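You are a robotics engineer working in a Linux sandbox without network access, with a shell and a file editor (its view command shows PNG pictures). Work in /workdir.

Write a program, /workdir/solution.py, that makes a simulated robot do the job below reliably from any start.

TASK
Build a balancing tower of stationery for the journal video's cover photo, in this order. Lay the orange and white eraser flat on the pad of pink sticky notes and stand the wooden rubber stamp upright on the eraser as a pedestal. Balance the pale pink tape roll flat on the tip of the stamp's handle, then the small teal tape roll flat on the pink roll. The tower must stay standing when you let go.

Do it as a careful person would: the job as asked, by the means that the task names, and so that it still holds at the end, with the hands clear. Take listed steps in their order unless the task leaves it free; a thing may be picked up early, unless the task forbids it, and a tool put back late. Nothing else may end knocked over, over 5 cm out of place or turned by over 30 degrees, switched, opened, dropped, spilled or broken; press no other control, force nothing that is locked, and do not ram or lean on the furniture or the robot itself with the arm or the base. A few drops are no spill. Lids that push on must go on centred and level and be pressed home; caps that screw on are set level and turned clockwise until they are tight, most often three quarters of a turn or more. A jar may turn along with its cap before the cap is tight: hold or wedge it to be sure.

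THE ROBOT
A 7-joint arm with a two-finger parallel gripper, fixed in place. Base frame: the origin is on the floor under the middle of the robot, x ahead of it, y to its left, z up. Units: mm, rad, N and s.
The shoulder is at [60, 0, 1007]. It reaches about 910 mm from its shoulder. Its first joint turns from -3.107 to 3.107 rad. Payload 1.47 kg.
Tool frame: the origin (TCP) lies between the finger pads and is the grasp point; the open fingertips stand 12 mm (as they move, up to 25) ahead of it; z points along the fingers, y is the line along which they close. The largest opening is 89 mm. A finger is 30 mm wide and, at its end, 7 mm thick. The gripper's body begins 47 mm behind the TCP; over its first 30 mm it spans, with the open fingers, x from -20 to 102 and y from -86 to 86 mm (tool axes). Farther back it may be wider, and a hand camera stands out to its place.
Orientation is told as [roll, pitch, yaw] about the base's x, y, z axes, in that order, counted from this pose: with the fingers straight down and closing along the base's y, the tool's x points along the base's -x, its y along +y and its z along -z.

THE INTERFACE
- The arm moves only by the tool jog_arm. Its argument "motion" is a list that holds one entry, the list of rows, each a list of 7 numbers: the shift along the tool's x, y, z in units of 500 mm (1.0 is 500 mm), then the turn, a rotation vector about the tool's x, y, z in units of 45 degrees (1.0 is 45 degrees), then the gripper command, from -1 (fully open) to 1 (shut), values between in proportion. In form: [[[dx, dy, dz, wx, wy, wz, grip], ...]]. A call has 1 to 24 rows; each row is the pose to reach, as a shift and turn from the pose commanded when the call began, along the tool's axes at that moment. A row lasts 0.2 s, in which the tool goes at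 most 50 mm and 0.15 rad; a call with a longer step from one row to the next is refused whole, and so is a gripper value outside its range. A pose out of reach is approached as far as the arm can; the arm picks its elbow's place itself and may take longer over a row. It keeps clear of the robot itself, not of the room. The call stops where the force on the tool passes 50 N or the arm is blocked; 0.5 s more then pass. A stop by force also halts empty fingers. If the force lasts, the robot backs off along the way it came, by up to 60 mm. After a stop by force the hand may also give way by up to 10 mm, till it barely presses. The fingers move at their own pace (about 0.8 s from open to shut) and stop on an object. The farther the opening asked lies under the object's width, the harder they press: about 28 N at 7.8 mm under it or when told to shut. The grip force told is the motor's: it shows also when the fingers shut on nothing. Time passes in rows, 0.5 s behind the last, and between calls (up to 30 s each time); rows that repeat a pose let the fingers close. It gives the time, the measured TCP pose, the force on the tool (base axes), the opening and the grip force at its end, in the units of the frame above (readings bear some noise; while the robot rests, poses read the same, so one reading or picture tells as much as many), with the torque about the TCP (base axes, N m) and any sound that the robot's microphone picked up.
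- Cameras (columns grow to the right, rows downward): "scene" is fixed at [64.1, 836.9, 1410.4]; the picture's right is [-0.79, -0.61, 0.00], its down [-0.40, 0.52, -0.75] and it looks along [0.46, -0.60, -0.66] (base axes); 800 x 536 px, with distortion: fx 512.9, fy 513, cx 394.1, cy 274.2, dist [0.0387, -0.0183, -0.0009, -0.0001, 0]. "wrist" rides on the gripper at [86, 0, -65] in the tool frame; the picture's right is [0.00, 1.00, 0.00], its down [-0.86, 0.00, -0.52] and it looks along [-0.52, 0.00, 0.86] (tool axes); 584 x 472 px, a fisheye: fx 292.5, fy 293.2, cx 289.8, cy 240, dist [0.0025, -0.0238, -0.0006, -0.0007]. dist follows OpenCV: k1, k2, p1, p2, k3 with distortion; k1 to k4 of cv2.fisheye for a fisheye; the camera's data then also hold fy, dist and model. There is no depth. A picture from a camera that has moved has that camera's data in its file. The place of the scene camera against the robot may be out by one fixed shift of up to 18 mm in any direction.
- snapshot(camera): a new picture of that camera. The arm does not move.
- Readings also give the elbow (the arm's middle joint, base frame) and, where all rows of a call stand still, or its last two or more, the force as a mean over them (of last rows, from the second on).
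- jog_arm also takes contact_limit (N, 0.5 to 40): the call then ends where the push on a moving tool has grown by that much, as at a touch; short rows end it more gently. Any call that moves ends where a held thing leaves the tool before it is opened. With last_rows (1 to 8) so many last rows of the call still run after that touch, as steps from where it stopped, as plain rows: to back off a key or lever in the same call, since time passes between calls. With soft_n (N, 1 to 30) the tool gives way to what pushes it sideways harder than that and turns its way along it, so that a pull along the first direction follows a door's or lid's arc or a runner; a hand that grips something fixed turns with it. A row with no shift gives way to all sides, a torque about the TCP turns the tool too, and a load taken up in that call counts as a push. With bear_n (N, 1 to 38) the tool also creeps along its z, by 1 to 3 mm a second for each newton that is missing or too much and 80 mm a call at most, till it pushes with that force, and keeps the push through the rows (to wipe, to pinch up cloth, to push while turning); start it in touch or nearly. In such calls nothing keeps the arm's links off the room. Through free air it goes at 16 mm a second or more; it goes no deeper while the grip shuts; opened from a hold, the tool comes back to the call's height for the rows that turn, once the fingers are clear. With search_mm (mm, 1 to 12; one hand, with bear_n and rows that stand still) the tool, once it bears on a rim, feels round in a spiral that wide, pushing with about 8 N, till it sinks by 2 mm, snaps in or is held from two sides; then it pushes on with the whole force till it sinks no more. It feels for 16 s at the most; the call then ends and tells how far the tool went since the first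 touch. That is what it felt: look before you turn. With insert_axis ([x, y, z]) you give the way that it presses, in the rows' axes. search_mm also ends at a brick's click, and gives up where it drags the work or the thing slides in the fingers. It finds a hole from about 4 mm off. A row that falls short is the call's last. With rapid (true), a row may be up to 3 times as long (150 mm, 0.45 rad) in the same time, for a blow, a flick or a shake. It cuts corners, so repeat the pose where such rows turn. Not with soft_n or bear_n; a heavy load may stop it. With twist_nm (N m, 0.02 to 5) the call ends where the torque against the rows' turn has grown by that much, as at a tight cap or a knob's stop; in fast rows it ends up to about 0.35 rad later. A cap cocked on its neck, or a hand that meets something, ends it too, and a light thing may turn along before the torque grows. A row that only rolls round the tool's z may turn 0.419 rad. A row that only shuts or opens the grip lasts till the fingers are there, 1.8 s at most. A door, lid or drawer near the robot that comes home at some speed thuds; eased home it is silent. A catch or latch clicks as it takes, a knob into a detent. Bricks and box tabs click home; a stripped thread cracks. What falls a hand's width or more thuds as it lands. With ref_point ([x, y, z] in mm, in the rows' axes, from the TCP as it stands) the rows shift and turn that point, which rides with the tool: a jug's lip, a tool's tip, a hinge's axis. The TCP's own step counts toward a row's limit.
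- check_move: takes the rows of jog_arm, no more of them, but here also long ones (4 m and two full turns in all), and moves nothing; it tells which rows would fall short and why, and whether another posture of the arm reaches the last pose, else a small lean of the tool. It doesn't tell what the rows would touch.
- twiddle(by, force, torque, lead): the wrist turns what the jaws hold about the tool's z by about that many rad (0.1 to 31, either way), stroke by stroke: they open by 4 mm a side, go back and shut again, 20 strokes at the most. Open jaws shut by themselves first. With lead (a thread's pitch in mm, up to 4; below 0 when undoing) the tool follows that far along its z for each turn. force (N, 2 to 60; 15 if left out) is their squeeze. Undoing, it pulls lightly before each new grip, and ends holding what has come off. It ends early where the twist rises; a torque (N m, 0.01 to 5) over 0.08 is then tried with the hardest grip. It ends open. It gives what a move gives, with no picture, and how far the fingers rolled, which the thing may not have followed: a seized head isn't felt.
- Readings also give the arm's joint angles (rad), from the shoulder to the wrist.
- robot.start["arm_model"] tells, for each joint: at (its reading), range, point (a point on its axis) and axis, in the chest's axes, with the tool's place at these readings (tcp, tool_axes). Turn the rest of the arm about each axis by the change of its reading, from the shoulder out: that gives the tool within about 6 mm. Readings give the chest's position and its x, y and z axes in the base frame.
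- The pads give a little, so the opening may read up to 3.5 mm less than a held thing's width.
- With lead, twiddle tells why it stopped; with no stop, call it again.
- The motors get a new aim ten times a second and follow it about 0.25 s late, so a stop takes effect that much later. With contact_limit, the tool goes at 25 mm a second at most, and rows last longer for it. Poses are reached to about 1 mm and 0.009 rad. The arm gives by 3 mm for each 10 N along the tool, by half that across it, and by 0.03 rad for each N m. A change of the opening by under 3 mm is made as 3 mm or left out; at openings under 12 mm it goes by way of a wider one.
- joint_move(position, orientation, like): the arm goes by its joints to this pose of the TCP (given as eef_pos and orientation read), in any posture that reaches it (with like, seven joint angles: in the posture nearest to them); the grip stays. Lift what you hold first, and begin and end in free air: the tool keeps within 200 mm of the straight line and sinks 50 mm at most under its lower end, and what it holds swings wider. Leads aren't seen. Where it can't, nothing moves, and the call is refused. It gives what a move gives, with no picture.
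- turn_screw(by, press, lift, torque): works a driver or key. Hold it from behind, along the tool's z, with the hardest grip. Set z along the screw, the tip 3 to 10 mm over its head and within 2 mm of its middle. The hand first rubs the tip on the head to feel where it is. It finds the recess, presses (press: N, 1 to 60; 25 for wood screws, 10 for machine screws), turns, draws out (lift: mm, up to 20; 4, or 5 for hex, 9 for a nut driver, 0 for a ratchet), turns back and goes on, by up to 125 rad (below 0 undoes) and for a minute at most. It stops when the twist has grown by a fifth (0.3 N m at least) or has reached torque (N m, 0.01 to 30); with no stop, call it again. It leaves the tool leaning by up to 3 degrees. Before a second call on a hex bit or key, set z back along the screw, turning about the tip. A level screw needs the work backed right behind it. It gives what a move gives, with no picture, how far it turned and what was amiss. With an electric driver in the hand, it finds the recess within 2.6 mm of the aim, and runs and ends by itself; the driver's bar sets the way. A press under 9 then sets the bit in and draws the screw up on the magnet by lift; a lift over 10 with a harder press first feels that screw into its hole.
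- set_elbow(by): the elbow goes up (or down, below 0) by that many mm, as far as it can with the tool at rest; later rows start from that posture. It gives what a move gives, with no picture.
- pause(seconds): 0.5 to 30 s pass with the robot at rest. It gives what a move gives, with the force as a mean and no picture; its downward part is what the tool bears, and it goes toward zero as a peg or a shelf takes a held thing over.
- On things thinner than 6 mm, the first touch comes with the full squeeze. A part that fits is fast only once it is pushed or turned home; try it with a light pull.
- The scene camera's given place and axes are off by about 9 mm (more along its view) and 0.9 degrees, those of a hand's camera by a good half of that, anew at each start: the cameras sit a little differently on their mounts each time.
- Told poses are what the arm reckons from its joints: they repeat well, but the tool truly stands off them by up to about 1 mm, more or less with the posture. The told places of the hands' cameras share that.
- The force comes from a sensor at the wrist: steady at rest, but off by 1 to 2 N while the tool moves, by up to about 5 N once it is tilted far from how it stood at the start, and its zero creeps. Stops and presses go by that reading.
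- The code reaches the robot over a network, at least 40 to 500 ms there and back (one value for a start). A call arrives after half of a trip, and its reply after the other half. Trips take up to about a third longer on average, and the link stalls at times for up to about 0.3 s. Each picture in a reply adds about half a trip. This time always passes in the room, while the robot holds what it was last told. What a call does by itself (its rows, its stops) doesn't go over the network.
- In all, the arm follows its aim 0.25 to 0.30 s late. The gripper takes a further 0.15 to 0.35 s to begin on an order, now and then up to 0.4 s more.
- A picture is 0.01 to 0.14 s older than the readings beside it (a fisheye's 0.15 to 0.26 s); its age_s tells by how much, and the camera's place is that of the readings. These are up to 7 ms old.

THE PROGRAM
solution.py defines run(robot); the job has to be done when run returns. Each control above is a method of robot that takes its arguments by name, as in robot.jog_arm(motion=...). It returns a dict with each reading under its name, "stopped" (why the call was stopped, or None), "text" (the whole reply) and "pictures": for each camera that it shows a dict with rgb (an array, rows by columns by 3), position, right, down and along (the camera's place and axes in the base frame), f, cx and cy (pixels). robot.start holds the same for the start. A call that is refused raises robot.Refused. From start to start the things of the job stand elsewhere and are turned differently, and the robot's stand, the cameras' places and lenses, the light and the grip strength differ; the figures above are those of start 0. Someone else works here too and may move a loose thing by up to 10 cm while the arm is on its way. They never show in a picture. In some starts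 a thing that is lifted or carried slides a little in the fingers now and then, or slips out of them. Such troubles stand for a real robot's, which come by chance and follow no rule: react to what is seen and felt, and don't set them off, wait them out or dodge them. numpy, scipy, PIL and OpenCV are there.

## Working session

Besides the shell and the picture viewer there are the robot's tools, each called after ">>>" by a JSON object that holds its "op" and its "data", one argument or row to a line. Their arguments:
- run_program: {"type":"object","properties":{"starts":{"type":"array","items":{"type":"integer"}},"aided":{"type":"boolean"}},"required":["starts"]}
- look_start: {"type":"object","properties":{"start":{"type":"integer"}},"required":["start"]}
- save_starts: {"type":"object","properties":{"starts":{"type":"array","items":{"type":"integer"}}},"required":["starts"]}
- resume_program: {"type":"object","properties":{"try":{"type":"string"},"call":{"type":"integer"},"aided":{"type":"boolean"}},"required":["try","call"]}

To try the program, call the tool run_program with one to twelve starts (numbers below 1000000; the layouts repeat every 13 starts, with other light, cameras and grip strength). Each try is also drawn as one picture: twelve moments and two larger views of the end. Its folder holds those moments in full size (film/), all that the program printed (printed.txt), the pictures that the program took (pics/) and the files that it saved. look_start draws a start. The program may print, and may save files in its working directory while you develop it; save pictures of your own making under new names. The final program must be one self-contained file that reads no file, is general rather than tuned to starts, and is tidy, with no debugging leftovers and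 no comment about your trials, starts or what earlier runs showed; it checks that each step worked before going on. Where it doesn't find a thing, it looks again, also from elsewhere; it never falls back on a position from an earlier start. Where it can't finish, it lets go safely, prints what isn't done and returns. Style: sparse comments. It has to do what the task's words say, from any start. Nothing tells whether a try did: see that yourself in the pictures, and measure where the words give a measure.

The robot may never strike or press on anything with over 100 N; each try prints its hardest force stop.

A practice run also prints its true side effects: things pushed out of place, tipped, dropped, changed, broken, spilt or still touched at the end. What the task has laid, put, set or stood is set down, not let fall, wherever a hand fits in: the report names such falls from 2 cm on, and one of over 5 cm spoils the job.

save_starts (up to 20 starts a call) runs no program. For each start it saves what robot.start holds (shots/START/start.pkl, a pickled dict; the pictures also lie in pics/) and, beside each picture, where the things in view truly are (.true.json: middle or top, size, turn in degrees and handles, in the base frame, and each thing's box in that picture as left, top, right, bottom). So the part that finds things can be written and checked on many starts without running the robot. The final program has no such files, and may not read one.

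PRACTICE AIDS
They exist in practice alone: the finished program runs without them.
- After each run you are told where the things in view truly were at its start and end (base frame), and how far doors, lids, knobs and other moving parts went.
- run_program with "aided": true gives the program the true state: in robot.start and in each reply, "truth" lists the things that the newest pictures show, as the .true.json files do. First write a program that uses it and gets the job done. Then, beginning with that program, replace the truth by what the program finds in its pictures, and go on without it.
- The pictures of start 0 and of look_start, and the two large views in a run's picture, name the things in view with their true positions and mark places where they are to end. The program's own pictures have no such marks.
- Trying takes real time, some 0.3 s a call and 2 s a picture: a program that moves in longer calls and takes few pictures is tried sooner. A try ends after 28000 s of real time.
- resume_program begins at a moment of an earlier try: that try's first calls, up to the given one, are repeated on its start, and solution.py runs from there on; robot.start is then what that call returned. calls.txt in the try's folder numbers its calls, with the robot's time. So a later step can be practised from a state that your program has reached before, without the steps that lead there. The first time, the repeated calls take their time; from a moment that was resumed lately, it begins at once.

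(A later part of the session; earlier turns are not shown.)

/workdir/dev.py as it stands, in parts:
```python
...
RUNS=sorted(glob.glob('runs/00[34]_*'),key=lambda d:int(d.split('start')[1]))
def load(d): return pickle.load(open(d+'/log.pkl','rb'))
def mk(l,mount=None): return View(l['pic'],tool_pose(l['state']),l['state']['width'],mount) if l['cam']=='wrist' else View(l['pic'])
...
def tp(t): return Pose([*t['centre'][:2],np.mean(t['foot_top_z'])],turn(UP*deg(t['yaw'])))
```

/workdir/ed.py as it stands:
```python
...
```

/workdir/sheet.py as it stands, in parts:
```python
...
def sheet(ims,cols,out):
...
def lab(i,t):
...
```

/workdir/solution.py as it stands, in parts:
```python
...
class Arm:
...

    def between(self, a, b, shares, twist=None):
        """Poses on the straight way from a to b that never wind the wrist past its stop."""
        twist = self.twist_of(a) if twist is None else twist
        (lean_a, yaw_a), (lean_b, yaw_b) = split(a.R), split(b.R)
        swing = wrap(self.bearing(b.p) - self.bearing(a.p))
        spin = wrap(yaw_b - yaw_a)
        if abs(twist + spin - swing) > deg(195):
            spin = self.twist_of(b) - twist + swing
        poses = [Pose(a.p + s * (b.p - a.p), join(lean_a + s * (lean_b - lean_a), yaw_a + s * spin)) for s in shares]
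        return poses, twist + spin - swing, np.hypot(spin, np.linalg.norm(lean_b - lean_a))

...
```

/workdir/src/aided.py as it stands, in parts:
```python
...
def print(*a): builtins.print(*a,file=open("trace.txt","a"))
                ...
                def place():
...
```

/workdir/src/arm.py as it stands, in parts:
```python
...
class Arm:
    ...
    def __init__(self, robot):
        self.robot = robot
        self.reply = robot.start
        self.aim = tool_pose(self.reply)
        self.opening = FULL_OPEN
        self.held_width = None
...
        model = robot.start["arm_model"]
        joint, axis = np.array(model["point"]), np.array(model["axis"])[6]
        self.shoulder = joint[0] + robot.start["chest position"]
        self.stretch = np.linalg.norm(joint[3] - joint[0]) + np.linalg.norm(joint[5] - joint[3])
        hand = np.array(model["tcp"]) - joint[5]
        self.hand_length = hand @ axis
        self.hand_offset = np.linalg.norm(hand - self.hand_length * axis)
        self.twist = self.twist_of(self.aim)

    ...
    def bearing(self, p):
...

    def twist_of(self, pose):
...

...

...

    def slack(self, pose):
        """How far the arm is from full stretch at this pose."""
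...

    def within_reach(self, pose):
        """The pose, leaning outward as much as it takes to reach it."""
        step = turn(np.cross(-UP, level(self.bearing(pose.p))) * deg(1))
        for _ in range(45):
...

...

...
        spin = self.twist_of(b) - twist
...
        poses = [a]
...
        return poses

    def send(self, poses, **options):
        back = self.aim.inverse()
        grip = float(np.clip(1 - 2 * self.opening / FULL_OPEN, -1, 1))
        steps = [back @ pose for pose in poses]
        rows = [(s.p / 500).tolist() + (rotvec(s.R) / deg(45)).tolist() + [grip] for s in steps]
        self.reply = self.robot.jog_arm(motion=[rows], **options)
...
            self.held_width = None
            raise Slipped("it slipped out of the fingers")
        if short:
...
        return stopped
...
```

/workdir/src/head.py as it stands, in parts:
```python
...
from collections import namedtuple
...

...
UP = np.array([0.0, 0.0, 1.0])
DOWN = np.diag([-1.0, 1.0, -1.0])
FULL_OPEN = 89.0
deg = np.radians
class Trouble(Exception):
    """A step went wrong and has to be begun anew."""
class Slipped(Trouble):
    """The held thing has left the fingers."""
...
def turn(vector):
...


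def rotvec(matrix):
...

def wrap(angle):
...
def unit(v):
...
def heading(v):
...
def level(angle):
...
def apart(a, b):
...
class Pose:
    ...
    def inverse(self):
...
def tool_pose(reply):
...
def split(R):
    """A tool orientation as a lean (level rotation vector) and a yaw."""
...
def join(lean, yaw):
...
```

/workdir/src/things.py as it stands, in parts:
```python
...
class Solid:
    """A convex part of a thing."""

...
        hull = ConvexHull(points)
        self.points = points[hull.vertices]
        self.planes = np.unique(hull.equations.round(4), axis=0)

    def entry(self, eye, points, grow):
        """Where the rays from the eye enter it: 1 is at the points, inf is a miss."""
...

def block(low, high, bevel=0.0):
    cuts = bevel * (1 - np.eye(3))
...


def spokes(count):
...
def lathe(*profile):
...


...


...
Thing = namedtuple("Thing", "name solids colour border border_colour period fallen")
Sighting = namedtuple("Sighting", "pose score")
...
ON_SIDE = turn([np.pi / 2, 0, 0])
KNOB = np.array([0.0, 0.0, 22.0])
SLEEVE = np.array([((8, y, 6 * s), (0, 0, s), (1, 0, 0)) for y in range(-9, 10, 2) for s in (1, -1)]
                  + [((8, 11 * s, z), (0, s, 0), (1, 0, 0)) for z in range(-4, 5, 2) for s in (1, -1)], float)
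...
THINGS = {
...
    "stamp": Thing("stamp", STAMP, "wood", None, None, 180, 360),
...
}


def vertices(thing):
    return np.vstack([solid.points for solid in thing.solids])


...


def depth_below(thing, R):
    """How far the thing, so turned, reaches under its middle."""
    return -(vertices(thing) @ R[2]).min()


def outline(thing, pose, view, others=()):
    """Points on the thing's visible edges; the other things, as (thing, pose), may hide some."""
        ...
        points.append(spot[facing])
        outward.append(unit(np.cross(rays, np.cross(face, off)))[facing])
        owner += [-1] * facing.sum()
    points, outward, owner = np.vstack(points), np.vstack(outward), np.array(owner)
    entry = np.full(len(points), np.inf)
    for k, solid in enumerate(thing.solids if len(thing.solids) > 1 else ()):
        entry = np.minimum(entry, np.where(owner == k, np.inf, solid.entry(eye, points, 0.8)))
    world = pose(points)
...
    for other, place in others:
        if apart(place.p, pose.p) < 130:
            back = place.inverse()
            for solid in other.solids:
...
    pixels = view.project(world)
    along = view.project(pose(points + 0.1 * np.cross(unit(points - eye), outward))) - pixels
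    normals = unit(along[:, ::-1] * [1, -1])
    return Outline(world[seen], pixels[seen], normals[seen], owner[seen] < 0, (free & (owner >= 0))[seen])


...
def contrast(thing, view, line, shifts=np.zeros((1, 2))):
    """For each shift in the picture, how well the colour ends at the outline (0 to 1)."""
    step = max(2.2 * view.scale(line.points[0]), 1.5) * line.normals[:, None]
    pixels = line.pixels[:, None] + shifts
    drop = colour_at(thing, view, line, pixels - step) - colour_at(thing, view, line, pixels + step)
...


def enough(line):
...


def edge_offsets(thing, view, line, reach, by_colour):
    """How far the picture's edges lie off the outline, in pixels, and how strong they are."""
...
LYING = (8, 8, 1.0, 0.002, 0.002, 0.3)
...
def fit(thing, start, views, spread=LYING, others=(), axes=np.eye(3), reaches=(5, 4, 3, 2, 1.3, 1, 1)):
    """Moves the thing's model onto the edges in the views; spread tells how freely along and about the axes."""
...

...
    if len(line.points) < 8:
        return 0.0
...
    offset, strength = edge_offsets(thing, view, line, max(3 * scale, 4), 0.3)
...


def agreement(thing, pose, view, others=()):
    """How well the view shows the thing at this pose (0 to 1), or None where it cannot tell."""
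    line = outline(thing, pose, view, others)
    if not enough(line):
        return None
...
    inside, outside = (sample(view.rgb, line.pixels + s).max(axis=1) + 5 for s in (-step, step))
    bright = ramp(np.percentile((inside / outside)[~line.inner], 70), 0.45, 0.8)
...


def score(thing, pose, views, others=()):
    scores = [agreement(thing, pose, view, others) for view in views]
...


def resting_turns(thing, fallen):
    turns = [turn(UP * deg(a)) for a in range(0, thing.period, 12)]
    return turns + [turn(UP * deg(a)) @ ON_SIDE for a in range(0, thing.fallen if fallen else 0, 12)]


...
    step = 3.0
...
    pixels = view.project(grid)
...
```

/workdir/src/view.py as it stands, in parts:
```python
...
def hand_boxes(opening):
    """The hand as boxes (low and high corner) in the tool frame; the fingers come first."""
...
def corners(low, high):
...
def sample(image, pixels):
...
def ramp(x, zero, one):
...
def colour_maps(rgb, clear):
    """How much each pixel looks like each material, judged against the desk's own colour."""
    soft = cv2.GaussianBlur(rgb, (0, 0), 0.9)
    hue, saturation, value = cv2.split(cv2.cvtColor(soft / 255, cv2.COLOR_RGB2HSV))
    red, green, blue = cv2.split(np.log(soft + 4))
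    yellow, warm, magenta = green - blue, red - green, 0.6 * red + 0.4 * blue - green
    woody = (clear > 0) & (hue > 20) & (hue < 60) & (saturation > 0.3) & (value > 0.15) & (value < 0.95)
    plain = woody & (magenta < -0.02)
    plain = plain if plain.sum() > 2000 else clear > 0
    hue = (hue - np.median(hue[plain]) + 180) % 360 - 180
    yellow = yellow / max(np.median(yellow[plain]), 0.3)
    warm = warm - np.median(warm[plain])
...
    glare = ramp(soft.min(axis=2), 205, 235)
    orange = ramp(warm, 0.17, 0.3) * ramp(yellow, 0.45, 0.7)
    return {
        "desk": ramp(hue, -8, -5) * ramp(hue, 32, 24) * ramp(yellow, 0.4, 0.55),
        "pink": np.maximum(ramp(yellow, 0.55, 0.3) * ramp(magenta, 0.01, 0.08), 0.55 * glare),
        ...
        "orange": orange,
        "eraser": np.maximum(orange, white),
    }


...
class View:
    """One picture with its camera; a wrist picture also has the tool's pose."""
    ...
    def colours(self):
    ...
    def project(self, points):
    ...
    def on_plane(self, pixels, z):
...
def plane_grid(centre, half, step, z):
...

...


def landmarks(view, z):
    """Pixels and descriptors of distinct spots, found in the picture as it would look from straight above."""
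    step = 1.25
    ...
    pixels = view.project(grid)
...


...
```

```bash
cd /workdir; python3 - <<'E'
def sub(f,*pairs):
    s=open(f).read()
    for a,b in pairs:
        assert a in s,(f,a); s=s.replace(a,b)
    open(f,'w').write(s)
sub('src/view.py',("    pale = ramp(yellow, 0.7, 0.4)\n","    white = ramp(yellow, 0.7, 0.4) * ramp(magenta, 0.15, 0.08)\n"),("np.maximum(orange, pale)","np.maximum(orange, white)"),
("def landmarks(view, z):",'''def rough_desk(views, shoulder):
    """The height at which two far-apart views agree best, and the bearing of the desk's part within reach."""
    best = (-1.0, 0.0, 0.0)
    for z in np.arange(shoulder[2] - 520, min(view.pose.p[2] for view in views) - 120, 8.0):
        grid = plane_grid(shoulder, 1100, 8.0, z)
        both = views[0].sees(grid) & views[1].sees(grid)
        maps = [sample(cv2.merge([v.colours[c] for c in ("desk", "pink", "eraser")]), v.project(grid)) for v in views]
        a, b = ((cv2.GaussianBlur(m, (0, 0), 2) - cv2.GaussianBlur(m, (0, 0), 12))[both] for m in maps)
        match = (a * b).sum() / np.sqrt((a * a).sum() * (b * b).sum() + 1e3)
        if match > best[0]:
            way = (grid - shoulder)[..., :2]
            reachable = (np.linalg.norm(way, axis=2) < 760) & (np.maximum(*maps)[..., 0] > 0.9)
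            best = (match, z, heading(way[reachable].sum(axis=0)))
    return best[1:]


def landmarks(view, z):'''))
s=open('src/things.py').read()
a=s.index('HOLE ='); b=s.index('def vertices')
s=s[:a]+'''SLEEVE = np.array([((8, y, 6 * s), (0, 0, s), (1, 0, 0)) for y in range(-9, 10, 2) for s in (1, -1)]
                  + [((8, 11 * s, z), (0, s, 0), (1, 0, 0)) for z in range(-4, 5, 2) for s in (1, -1)], float)
ROLL = [Solid(lathe((-7.5, 17.7), (7.5, 17.7)))]
RUBBER = [Solid(block((-30.8, -11, -5.9), (30.8, 11, 5.9), 1.4), block((-30, -11.4, -6.1), (8, 11.4, 6.1)))]
STAMP = [Solid(block((-31, -16, -36.5), (31, 16, -21), 2.6), block((-29, -14, -39), (29, 14, -36))),
         Solid(lathe((-21, 8.8), (-5, 7.3))),
         Solid(lathe((-3, 7.4), (11, 13.1), (18, 15.7), (22, 16.1), (27, 15.2), (32, 12.2), (38.5, 1)))]
THINGS = {
    "pad": Thing("pad of sticky notes", [Solid(block((-38.1, -38.1, -5), (38.1, 38.1, 5)))], "pink", None, None, 90, 0),
    "eraser": Thing("eraser", RUBBER, "eraser", SLEEVE, "orange", 360, 360),
    "stamp": Thing("stamp", STAMP, "wood", None, None, 180, 360),
    "pink": Thing("pink roll", ROLL, "pink", hole(12.3), "pink", 1, 180),
    "teal": Thing("teal roll", ROLL, "teal", hole(12.7), "teal", 1, 180),
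}


'''+s[b:]
a=s.index('def agreement')
s=s[:a]+'''def sharpness(thing, view, line):
    """The share of the outline that lies on an edge of the picture."""
    if len(line.points) < 8:
        return 0.0
    scale = view.scale(line.points.mean(axis=0))
    offset, strength = edge_offsets(thing, view, line, max(3 * scale, 4), 0.3)
    return float(np.mean(ramp(np.abs(offset), 1.2 + 0.7 * scale, 0.4 + 0.3 * scale) * ramp(strength, 0.05, 0.15)))


def agreement(thing, pose, view, others=()):
    """How well the view shows the thing at this pose (0 to 1), or None where it cannot tell."""
    line = outline(thing, pose, view, others)
    if not enough(line):
        return None
    step = 2.2 * view.scale(pose.p) * line.normals
    inside, outside = (sample(view.rgb, line.pixels + s).max(axis=1) + 5 for s in (-step, step))
    bright = ramp(np.percentile((inside / outside)[~line.inner], 70), 0.45, 0.8)
    return float(np.sqrt(contrast(thing, view, line)[0] * sharpness(thing, view, line)) * (0.4 + 0.6 * bright))


def score(thing, pose, views, others=()):
    scores = [agreement(thing, pose, view, others) for view in views]
    scores = sorted((s for s in scores if s is not None), reverse=True)[:3]
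    return float(np.sum(scores) / max(len(scores), min(len(views), 2), 1))


def resting_turns(thing, fallen):
    turns = [turn(UP * deg(a)) for a in range(0, thing.period, 12)]
    return turns + [turn(UP * deg(a)) @ ON_SIDE for a in range(0, thing.fallen if fallen else 0, 12)]


def patches(thing, view, z, centre, radius):
    """Pixels around the centre at which the thing's colour forms a patch of its size, or a roll's ring."""
    step = 3.0
    grid = plane_grid(centre, radius + 60, step, z + depth_below(thing, np.eye(3)))
    pixels = view.project(grid)
    colour = sample(view.colours[thing.border_colour or thing.colour] * view.clear, pixels) ** 2
    narrow, wide = (cv2.GaussianBlur(colour, (0, 0), girth(thing) * k / step) for k in (0.37, 0.85))
    responses = [(narrow - wide, 0.012, 3)]
    if thing.solids is ROLL:
        r = np.linalg.norm(np.mgrid[-6:7, -6:7], axis=0) * step
        rim, middle = (r > 12.5) & (r < 18), r < 9
        responses.append((cv2.filter2D(colour, -1, rim / rim.sum() - middle / middle.sum()), 0.25, 2))
    found = []
    for response, least, count in responses:
        response *= np.linalg.norm(grid[..., :2] - centre[:2], axis=2) < radius
        response *= response == ndimage.maximum_filter(response, 9)
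        found += [i for i in np.argsort(-response, axis=None)[:count] if response.flat[i] > least]
    return pixels.reshape(-1, 2)[found]


def guesses(thing, view, z, centre, radius, fallen, others):
    """Rough poses of the thing on a top at height z."""
    offsets = plane_grid((0, 0), 0.45 * girth(thing), 1.8, 0)[..., :2].reshape(-1, 2)
    found = []
    for pixel in patches(thing, view, z, centre, radius):
        tried = {}
        for R in resting_turns(thing, fallen):
            height = z + depth_below(thing, R)
            middle = view.on_plane(pixel, height)
            line = outline(thing, Pose(middle, R), view, others)
            if enough(line):
                shifts = offsets * view.scale(middle)
                scores = contrast(thing, view, line, shifts)
                guess = Sighting(Pose(view.on_plane(pixel + shifts[scores.argmax()], height), R), scores.max())
                tried.setdefault(round(R[2, 2]), []).append(guess)
        found += [max(group, key=lambda g: g.score) for group in tried.values()]
    return [guess for guess in found if guess.score > 0.15]


def search(thing, views, z, centre, radius, fallen=False, others=()):
    """The poses around the centre at which the views show the thing on a top at height z, the best first."""
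    starts = [guess for view in views for guess in guesses(thing, view, z, centre, radius, fallen, others)]
    found, tried = [], []
    for start, _ in sorted(starts, key=lambda g: -g.score):
        if len(tried) >= 8 or any(np.linalg.norm(start.p - t.p) < 6 and np.trace(start.R.T @ t.R) > 2.7 for t in tried):
            continue
        tried.append(start)
        near = sorted(views, key=lambda v: -v.scale(start.p) * v.sees(start.p))[:4]
        pose = fit(thing, start, near, LYING, others)
        found.append(Sighting(pose, score(thing, pose, near, others)))
    return sorted(found, key=lambda s: -s.score)


'''
open('src/things.py','w').write(s)
sub('src/things.py',("    def __init__(self, points):\n        hull","    def __init__(self, *clouds):\n        points = np.vstack(clouds)\n        hull"),
("return Solid(np.vstack([corners(low + cut, high - cut) for cut in cuts]))","return np.vstack([corners(low + cut, high - cut) for cut in cuts])"),("bevel=0.01","bevel=0.0"),
("    return Solid(np.vstack([r * spokes(36) + z * UP for z, r in profile]))\n","""    return np.vstack([r * spokes(36) + z * UP for z, r in profile])


def hole(radius):
    return np.array([(radius * d + 7.5 * s * UP, s * UP, -d) for d in spokes(32) for s in (1, -1)])
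"""),
("def depth_below","def girth(thing):\n    return np.ptp(vertices(thing), axis=0).prod() ** (1 / 3)\n\n\ndef depth_below"),
("    seen = (entry > 1) & view.sees(world)\n","    seen, free = (entry > 1) & view.sees(world), np.isinf(entry)\n"),
("                seen &= solid.entry(back(view.pose.p), back(world), 1.0) > 1\n","""                entry = solid.entry(back(view.pose.p), back(world), 0.5)
                seen &= entry > 0.98
                if other.colour == thing.colour:
                    free &= np.isinf(entry)
"""),("apart(place.p, pose.p) < 200","apart(place.p, pose.p) < 130"),
("owner[seen] < 0, np.isinf(entry[seen]))","owner[seen] < 0, (free & (owner >= 0))[seen])"),
("""    score = np.maximum(drop[line.free & ~line.inner].mean(axis=0), 0)
    if line.inner.sum() > 3:
        score = np.sqrt(score * np.maximum(drop[line.inner].mean(axis=0), 0))
    return score
""","""    parts = [np.maximum(drop[part].mean(axis=0), 0) for part in (line.free, line.inner) if part.sum() > 4]
    return np.prod(parts, axis=0) ** (1 / len(parts))
"""),
("    return (line.free & ~line.inner).sum() >= 12","    return (~line.inner).sum() >= 12 and line.free.sum() + line.inner.sum() >= 16"))

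s=open('src/arm.py').read()
a=s.index('    def between')
s=s[:a]+'''    def strain(self, pose):
        """A cost for holding the tool so: small unless the wrist nears its stop, infinite out of reach."""
        forearm = (level(self.bearing(pose.p)) - 0.45 * UP) @ pose.R
        twist = np.degrees(max(abs(self.twist_of(pose)), abs(heading(forearm))))
        if twist > 174 or self.slack(pose) < 10 or apart(self.wrist(pose), self.shoulder) < 190:
            return np.inf
        return 0.2 * (twist / 90) ** 2 + max(twist - 150, 0) / 10

    def line(self, a, b):
        """Close-set poses from a to b that never wind the wrist past its stop."""
        (lean_a, _), (lean_b, _) = split(a.R), split(b.R)
        twist = self.twist + wrap(self.twist_of(a) - self.twist) if a is self.aim else self.twist_of(a)
        spin = self.twist_of(b) - twist
        if abs(twist + wrap(spin)) < deg(185):
            spin = wrap(spin)
        count = max(np.linalg.norm(b.p - a.p) / 10, np.hypot(spin, np.linalg.norm(lean_b - lean_a)) / 0.08)
        poses = [a]
        for share in np.linspace(0, 1, int(count) + 2)[1:]:
            p = a.p + share * (b.p - a.p)
            yaw = self.bearing(p) + twist + share * spin - np.pi
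            poses.append(Pose(p, join(lean_a + share * (lean_b - lean_a), yaw)))
        return poses

    def send(self, poses, **options):
        back = self.aim.inverse()
        grip = float(np.clip(1 - 2 * self.opening / FULL_OPEN, -1, 1))
        steps = [back @ pose for pose in poses]
        rows = [(s.p / 500).tolist() + (rotvec(s.R) / deg(45)).tolist() + [grip] for s in steps]
        self.reply = self.robot.jog_arm(motion=[rows], **options)
        stopped = self.reply["stopped"]
        miss = self.pose.inverse() @ poses[-1]
        short = not stopped and (np.linalg.norm(miss.p) > 6 or np.linalg.norm(rotvec(miss.R)) > 0.06)
        self.aim = self.pose if stopped or short else poses[-1]
        self.twist += wrap(self.twist_of(self.aim) - self.twist)
        if self.held_width and self.reply["width"] < self.opening + 1.5 and self.reply["gripper_force"] < 3:
            self.held_width = None
            raise Slipped("it slipped out of the fingers")
        if short:
            self.cramped = True
            raise Trouble("the arm fell short of a pose")
        return stopped

    def follow(self, path, speed, rest=0, **options):
        """Runs along close-set poses with an eased start and end; gives the reason if it was stopped."""
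        steps = [a.inverse() @ b for a, b in zip(path, path[1:])]
        turns = [rotvec(step.R) for step in steps]
        rows = [max(np.linalg.norm(s.p) / (0.2 * speed), np.linalg.norm(w) / 0.13, 1e-6) for s, w in zip(steps, turns)]
        clock = np.r_[0, np.cumsum(rows)]
        pace = np.convolve(np.ones(int(np.ceil(clock[-1]))), np.ones(3 if speed > 30 else 1))
        poses = []
        for at in np.interp(clock[-1] * pace.cumsum() / pace.sum(), clock, np.arange(len(path))):
            k = min(int(at), len(steps) - 1)
            poses.append(path[k] @ Pose((at - k) * steps[k].p, turn((at - k) * turns[k])))
        poses += [path[-1]] * rest
        for chunk in np.array_split(np.arange(len(poses)), int(np.ceil(len(poses) / 20))):
            stopped = self.send([poses[k] for k in chunk], **options)
            if stopped:
                return stopped
        return None

    def feel(self, goal, speed, force):
        """Goes straight toward the goal; tells whether it touched something on the way."""
        return bool(self.follow(self.line(self.aim, goal), speed, contact_limit=force))

    def go(self, goal, speed=200.0, rest=0):
        self.run(self.line(self.aim, goal), speed, rest)

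    def run(self, path, speed=200.0, rest=0):
        stopped = self.follow(path, speed, rest)
        if stopped:
            raise Trouble(stopped)

    def fingers(self, opening, rows=1):
        self.opening = min(opening, FULL_OPEN)
        self.send([self.aim] * rows)

    def wound_up(self):
        angles = self.reply["joint angles"]
        return self.cramped or max(abs(angles[0] - self.bearing(self.aim.p)), abs(angles[2])) > 1.1

    def unfold(self, pose):
        """Goes to the pose with the elbow up and the wrist unwound."""
        angles = Rotation.from_matrix(pose.R @ DOWN).as_euler("xyz")
        like = [self.bearing(pose.p), 0.2, 0, 1.7, 0, 1.2, -self.twist_of(pose)]
        self.cramped = False
        try:
            self.reply = self.robot.joint_move(position=pose.p.tolist(), orientation=angles.tolist(),
                                               like=[float(q) for q in like])
        except self.robot.Refused:
            self.go(pose)
            return
        self.aim = self.pose
        self.twist = self.twist_of(self.aim)


'''
open('src/arm.py','w').write(s)
sub('src/arm.py',('''    def slack(self, pose):
        """How far the arm is from full stretch at this pose."""
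        way = pose.p - self.hand_length * pose.R[:, 2] - self.shoulder
        along = way @ pose.R[:, 2]
        across = np.linalg.norm(way - along * pose.R[:, 2]) - self.hand_offset
        return self.stretch - np.hypot(along, across)
''','''    def wrist(self, pose):
        axis = pose.R[:, 2]
        way = pose.p - self.shoulder
        return pose.p - self.hand_length * axis - self.hand_offset * unit(way - (way @ axis) * axis)

    def slack(self, pose):
        """How far the arm is from full stretch at this pose."""
        return self.stretch - np.linalg.norm(self.wrist(pose) - self.shoulder)
'''),("        self.held_width = None\n        model","        self.held_width = None\n        self.cramped = False\n        model"))
open('ed.py','w').write('''def sub(f,*pairs):
    s=open(f).read()
    for a,b in pairs:
        assert a in s,(f,a); s=s.replace(a,b)
    open(f,'w').write(s)
''')
E
cat > src/map.py <<'E'
# ---------------------------------------------------------------- the desk

CELL = 2.5


def disc(radius):
    return cv2.getStructuringElement(cv2.MORPH_ELLIPSE, (2 * round(radius / CELL) + 1,) * 2)


@lru_cache(maxsize=None)
def hand_points(opening):
    clouds = []
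    for k, (low, high) in enumerate(hand_boxes(opening)):
        counts = np.ceil((high - low) / (6 if k < 2 else 14)).astype(int) + 1
        points = np.stack(np.meshgrid(*map(np.linspace, low, high, counts)), axis=-1).reshape(-1, 3)
        clouds.append(points[((points == low) | (points == high)).any(axis=1)])
    return np.vstack(clouds)


class Desk:
    """The desk's top and a height map of all that stands on it, carved from where the views show bare wood."""

    def __init__(self, views, z, centre):
        self.z = z
        self.grid = plane_grid(centre, 680, CELL, z)
        seen, bare = self.votes(views, self.grid)
        wood = cv2.morphologyEx((bare > 0.5 * seen).astype(np.uint8), cv2.MORPH_OPEN, disc(15))
        labels, count = ndimage.label(wood)
        if not count:
            raise Trouble("the desk's top is not seen")
        largest = labels == np.bincount(labels[labels > 0]).argmax()
        top = cv2.fillConvexPoly(np.zeros_like(wood), cv2.convexHull(cv2.findNonZero(largest.astype(np.uint8))), 1)
        self.inland = (CELL * (ndimage.distance_transform_edt(top) - ndimage.distance_transform_edt(1 - top)))
        self.clutter = self.carve(views, self.inland > 12, (4, 10, 17, 26, 38, 52, 68, 86, 106, 128, 155))

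    @staticmethod
    def votes(views, points):
        seen = bare = 0
        for view in views:
            pixels = view.project(points)
            sees = (sample(view.clear, pixels) > 0.99) & (np.linalg.norm(points - view.pose.p, axis=-1) < 750)
            seen, bare = seen + sees, bare + (sees & (sample(view.colours["desk"], pixels) > 0.8))
        return seen, bare

    def carve(self, views, where, levels):
        heights, where = np.zeros(where.shape, np.float32), where.copy()
        for low, high in zip(levels, levels[1:]):
            seen, bare = self.votes(views, self.grid[where] + UP * low)
            where[where] = (seen > 1) & (bare < 0.24 * seen)
            heights[where] = high
        return cv2.morphologyEx(heights, cv2.MORPH_OPEN, np.ones((2, 2), np.uint8))

    def distance(self, p):
        return np.linalg.norm(self.grid[..., :2] - p[:2], axis=2)

    def cells(self, points):
        index = np.rint((np.asarray(points)[..., :2] - self.grid[0, 0, :2]) / CELL).astype(np.int32)
        return np.clip(index, 0, min(self.grid.shape[:2]) - 1)

    def at(self, chart, points):
        index = self.cells(points)
        return chart[index[..., 1], index[..., 0]]

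    def heights_of(self, things):
        """The height map of these (thing, pose) alone."""
        heights = np.zeros(self.grid.shape[:2], np.float32)
        parts = [pose(solid.points) for thing, pose in things for solid in thing.solids]
        for points in sorted(parts, key=lambda part: part[:, 2].max()):
            cv2.fillConvexPoly(heights, cv2.convexHull(self.cells(points)), points[:, 2].max() - self.z)
        return heights

    def leave_out(self, things):
        """Takes things that are known by their own shape out of the clutter."""
        heights = self.heights_of(things)
        self.clutter[(cv2.dilate(heights, disc(8)) > 0) | (cv2.dilate(heights, disc(25)) > 30)] = 0

    def refresh(self, views, centre, things):
        """Renews the low clutter around the centre from close views."""
        near = (self.distance(centre) < 70) & (self.inland > 12) & (self.clutter < 30)
        self.clutter[near] = self.carve(views, near, (4, 10, 17))[near]
        self.leave_out(things)

    def lift(self, heights, points):
        """How far the points have to rise to lie over the height map."""
        return float((self.at(heights, points) + self.z - points[:, 2]).max())


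E
sed -i 's/from functools import cached_property/from functools import cached_property, lru_cache/' src/head.py
cat > t5.py <<'E'
from dev import *
s=''
for k in range(20):
    d=pickle.load(open(f'shots/{k}/start.pkl','rb')); t=time.process_time()
    z,b=rough_desk([View(d['pictures']['scene']),View(d['pictures']['wrist'],tool_pose(d))],np.array([60,0,1007.])); s+=f'{z:.0f}/{np.degrees(b):.0f} '
print(s,time.process_time()-t)
cal=pickle.load(open('cal.pkl','rb')); ims=[]
for d in RUNS[:12]:
    L=load(d); m=Pose(*cal[d][:2]); z=cal[d][2]; S=[l for l in L if l['tag']=='survey']; V=[mk(l,m) for l in S]; K=S[-1]['K']
    D=Desk(V,z,V[0].tool.p); T=[(THINGS[k],tp(K[k])) for k in K]; D.leave_out(T)
    im=cv2.applyColorMap((D.clutter*1.6).astype(np.uint8),cv2.COLORMAP_JET)[...,::-1].copy(); im[D.clutter==0]=200; im[D.inland<0]=90; im[D.heights_of(T)>0]=(255,0,255)
    ims.append(lab(cv2.resize(im[40:-20,80:],None,fx=.7,fy=.7,interpolation=cv2.INTER_AREA),d[9:]))
sheet(ims,4,'v/s.png')
E
python3 t5.py
```

```text
759/39 759/41 759/31 759/47 751/34 759/50 767/36 767/51 759/46 767/39 767/37 743/46 759/41 751/32 759/49 751/53 759/40 735/42 751/49 759/27  2.1384748000000044
```

View /workdir/v/s.png

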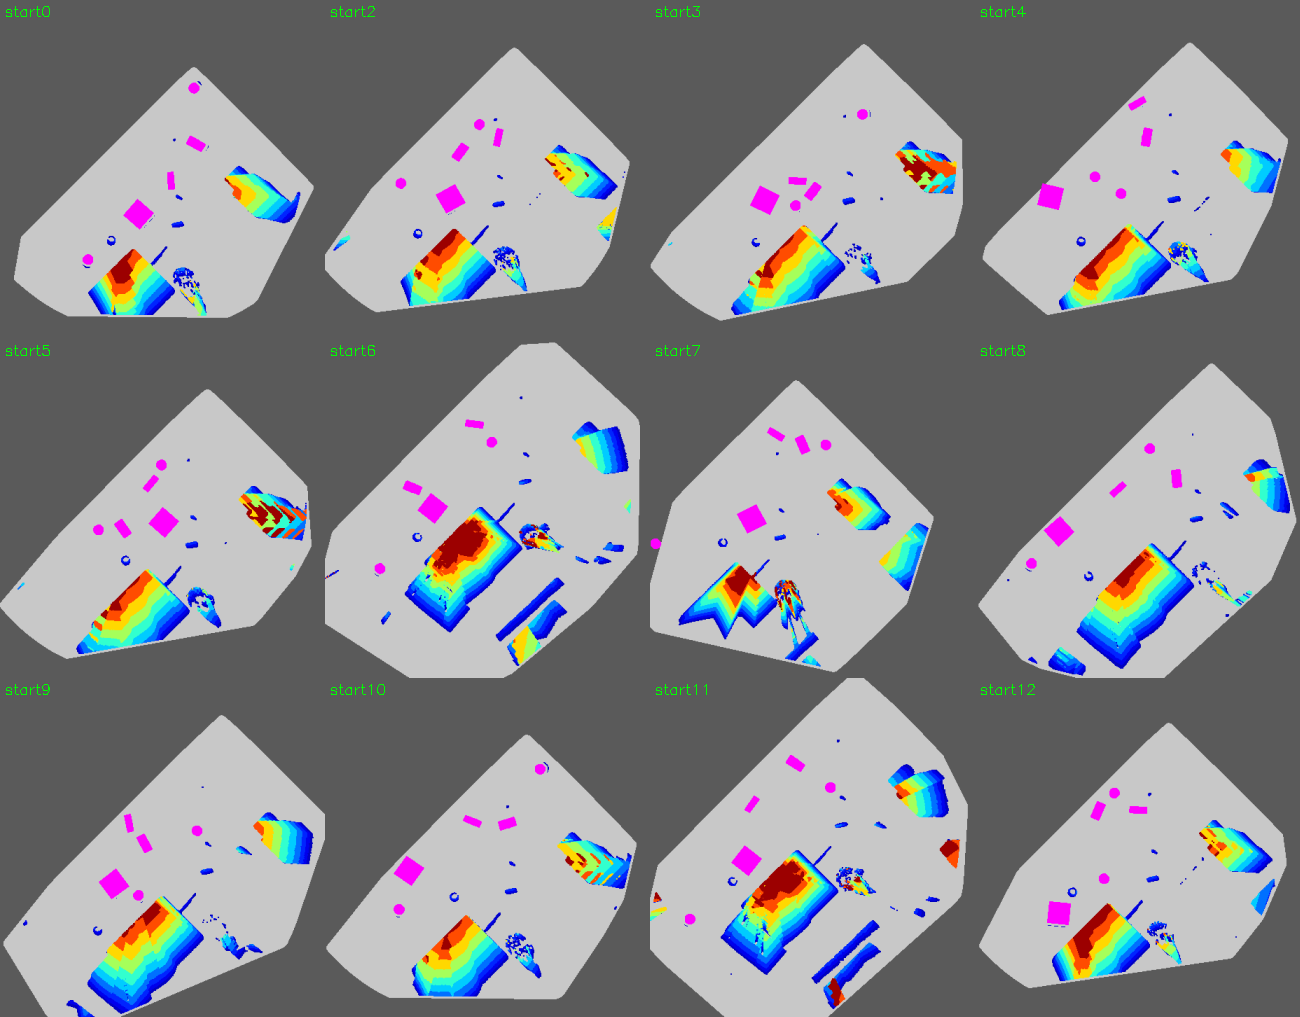

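```bash
cd /workdir && ls && cat src/head.py src/arm.py
```

```text
base_aided.py
cal.pkl
cal.py
col.py
col2.py
dev.py
ed.py
geo.py
m.py
pics
runs
sheet.py
shots
solution.py
src
start0
t.py
t1.py
t2.py
t3.py
t4.py
t5.py
v
"""Stack eraser, stamp, pink roll and teal roll on the pad of sticky notes."""
from collections import namedtuple
from functools import cached_property, lru_cache

import cv2
import numpy as np
from scipy import ndimage, optimize
from scipy.spatial import ConvexHull
from scipy.spatial.transform import Rotation

UP = np.array([0.0, 0.0, 1.0])
DOWN = np.diag([-1.0, 1.0, -1.0])
FULL_OPEN = 89.0
deg = np.radians


class Trouble(Exception):
    """A step went wrong and has to be begun anew."""


class Slipped(Trouble):
    """The held thing has left the fingers."""


# ---------------------------------------------------------------- geometry

def turn(vector):
    return cv2.Rodrigues(np.array(vector, float))[0]


def rotvec(matrix):
    return Rotation.from_matrix(matrix).as_rotvec()


def wrap(angle):
    return (angle + np.pi) % (2 * np.pi) - np.pi


def unit(v):
    return v / np.maximum(np.linalg.norm(v, axis=-1, keepdims=True), 1e-9)


def heading(v):
    return np.arctan2(v[1], v[0])


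def level(angle):
    return np.array([np.cos(angle), np.sin(angle), 0.0])


def apart(a, b):
    return float(np.hypot(a[0] - b[0], a[1] - b[1]))


class Pose:
    def __init__(self, p=(0, 0, 0), R=None):
        self.p = np.array(p, float)
        self.R = np.eye(3) if R is None else R

    def __matmul__(self, other):
        return Pose(self.p + self.R @ other.p, self.R @ other.R)

    def __call__(self, points):
        return np.asarray(points, float) @ self.R.T + self.p

    def inverse(self):
        return Pose(-self.R.T @ self.p, self.R.T)

    def shifted(self, shift):
        return Pose(self.p + shift, self.R)

    @property
    def tilt(self):
        return float(np.arccos(np.clip(abs(self.R[2, 2]), 0, 1)))


def tool_pose(reply):
    return Pose(reply["eef_pos"], Rotation.from_euler("xyz", reply["orientation"]).as_matrix() @ DOWN)


def split(R):
    """A tool orientation as a lean (level rotation vector) and a yaw."""
    axis = np.cross(-UP, R[:, 2])
    lean = unit(axis) * np.arctan2(np.linalg.norm(axis), -R[2, 2])
    return lean, heading(-(turn(-lean) @ R)[:, 0])


def join(lean, yaw):
    return turn(lean) @ turn(UP * yaw) @ DOWN


# ---------------------------------------------------------------- the arm

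class Arm:
    """Moves the tool. Its twist is its yaw against the bearing from the shoulder, 0 at mid-range of the wrist."""

    def __init__(self, robot):
        self.robot = robot
        self.reply = robot.start
        self.aim = tool_pose(self.reply)
        self.opening = FULL_OPEN
        self.held_width = None
        self.cramped = False
        model = robot.start["arm_model"]
        joint, axis = np.array(model["point"]), np.array(model["axis"])[6]
        self.shoulder = joint[0] + robot.start["chest position"]
        self.stretch = np.linalg.norm(joint[3] - joint[0]) + np.linalg.norm(joint[5] - joint[3])
        hand = np.array(model["tcp"]) - joint[5]
        self.hand_length = hand @ axis
        self.hand_offset = np.linalg.norm(hand - self.hand_length * axis)
        self.twist = self.twist_of(self.aim)

    @property
    def pose(self):
        return tool_pose(self.reply)

    def bearing(self, p):
        return heading(p - self.shoulder)

    def twist_of(self, pose):
        return wrap(split(pose.R)[1] - self.bearing(pose.p) + np.pi)

    def upright(self, p, twist, pitch=0.0):
        return Pose(p, join(np.zeros(3), self.bearing(p) + twist - np.pi) @ turn([0, pitch, 0]))

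    def wrist(self, pose):
        axis = pose.R[:, 2]
        way = pose.p - self.shoulder
        return pose.p - self.hand_length * axis - self.hand_offset * unit(way - (way @ axis) * axis)

    def slack(self, pose):
        """How far the arm is from full stretch at this pose."""
        return self.stretch - np.linalg.norm(self.wrist(pose) - self.shoulder)

    def within_reach(self, pose):
        """The pose, leaning outward as much as it takes to reach it."""
        step = turn(np.cross(-UP, level(self.bearing(pose.p))) * deg(1))
        for _ in range(45):
            if self.slack(pose) > 12:
                break
            pose = Pose(pose.p, step @ pose.R)
        return pose

    def strain(self, pose):
        """A cost for holding the tool so: small unless the wrist nears its stop, infinite out of reach."""
        forearm = (level(self.bearing(pose.p)) - 0.45 * UP) @ pose.R
        twist = np.degrees(max(abs(self.twist_of(pose)), abs(heading(forearm))))
        if twist > 174 or self.slack(pose) < 10 or apart(self.wrist(pose), self.shoulder) < 190:
            return np.inf
        return 0.2 * (twist / 90) ** 2 + max(twist - 150, 0) / 10

    def line(self, a, b):
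        """Close-set poses from a to b that never wind the wrist past its stop."""
        (lean_a, _), (lean_b, _) = split(a.R), split(b.R)
        twist = self.twist + wrap(self.twist_of(a) - self.twist) if a is self.aim else self.twist_of(a)
        spin = self.twist_of(b) - twist
        if abs(twist + wrap(spin)) < deg(185):
            spin = wrap(spin)
        count = max(np.linalg.norm(b.p - a.p) / 10, np.hypot(spin, np.linalg.norm(lean_b - lean_a)) / 0.08)
        poses = [a]
        for share in np.linspace(0, 1, int(count) + 2)[1:]:
            p = a.p + share * (b.p - a.p)
            yaw = self.bearing(p) + twist + share * spin - np.pi
            poses.append(Pose(p, join(lean_a + share * (lean_b - lean_a), yaw)))
        return poses

    def send(self, poses, **options):
        back = self.aim.inverse()
        grip = float(np.clip(1 - 2 * self.opening / FULL_OPEN, -1, 1))
        steps = [back @ pose for pose in poses]
        rows = [(s.p / 500).tolist() + (rotvec(s.R) / deg(45)).tolist() + [grip] for s in steps]
        self.reply = self.robot.jog_arm(motion=[rows], **options)
        stopped = self.reply["stopped"]
        miss = self.pose.inverse() @ poses[-1]
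        short = not stopped and (np.linalg.norm(miss.p) > 6 or np.linalg.norm(rotvec(miss.R)) > 0.06)
        self.aim = self.pose if stopped or short else poses[-1]
        self.twist += wrap(self.twist_of(self.aim) - self.twist)
        if self.held_width and self.reply["width"] < self.opening + 1.5 and self.reply["gripper_force"] < 3:
            self.held_width = None
            raise Slipped("it slipped out of the fingers")
        if short:
            self.cramped = True
            raise Trouble("the arm fell short of a pose")
        return stopped

    def follow(self, path, speed, rest=0, **options):
        """Runs along close-set poses with an eased start and end; gives the reason if it was stopped."""
        steps = [a.inverse() @ b for a, b in zip(path, path[1:])]
        turns = [rotvec(step.R) for step in steps]
        rows = [max(np.linalg.norm(s.p) / (0.2 * speed), np.linalg.norm(w) / 0.13, 1e-6) for s, w in zip(steps, turns)]
        clock = np.r_[0, np.cumsum(rows)]
        pace = np.convolve(np.ones(int(np.ceil(clock[-1]))), np.ones(3 if speed > 30 else 1))
        poses = []
        for at in np.interp(clock[-1] * pace.cumsum() / pace.sum(), clock, np.arange(len(path))):
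            k = min(int(at), len(steps) - 1)
            poses.append(path[k] @ Pose((at - k) * steps[k].p, turn((at - k) * turns[k])))
        poses += [path[-1]] * rest
        for chunk in np.array_split(np.arange(len(poses)), int(np.ceil(len(poses) / 20))):
            stopped = self.send([poses[k] for k in chunk], **options)
            if stopped:
                return stopped
        return None

    def feel(self, goal, speed, force):
        """Goes straight toward the goal; tells whether it touched something on the way."""
        return bool(self.follow(self.line(self.aim, goal), speed, contact_limit=force))

    def go(self, goal, speed=200.0, rest=0):
        self.run(self.line(self.aim, goal), speed, rest)

    def run(self, path, speed=200.0, rest=0):
        stopped = self.follow(path, speed, rest)
        if stopped:
            raise Trouble(stopped)

    def fingers(self, opening, rows=1):
        self.opening = min(opening, FULL_OPEN)
        self.send([self.aim] * rows)

    def wound_up(self):
        angles = self.reply["joint angles"]
        return self.cramped or max(abs(angles[0] - self.bearing(self.aim.p)), abs(angles[2])) > 1.1

    def unfold(self, pose):
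        """Goes to the pose with the elbow up and the wrist unwound."""
        angles = Rotation.from_matrix(pose.R @ DOWN).as_euler("xyz")
        like = [self.bearing(pose.p), 0.2, 0, 1.7, 0, 1.2, -self.twist_of(pose)]
        self.cramped = False
        try:
            self.reply = self.robot.joint_move(position=pose.p.tolist(), orientation=angles.tolist(),
                                               like=[float(q) for q in like])
        except self.robot.Refused:
            self.go(pose)
            return
        self.aim = self.pose
        self.twist = self.twist_of(self.aim)
```

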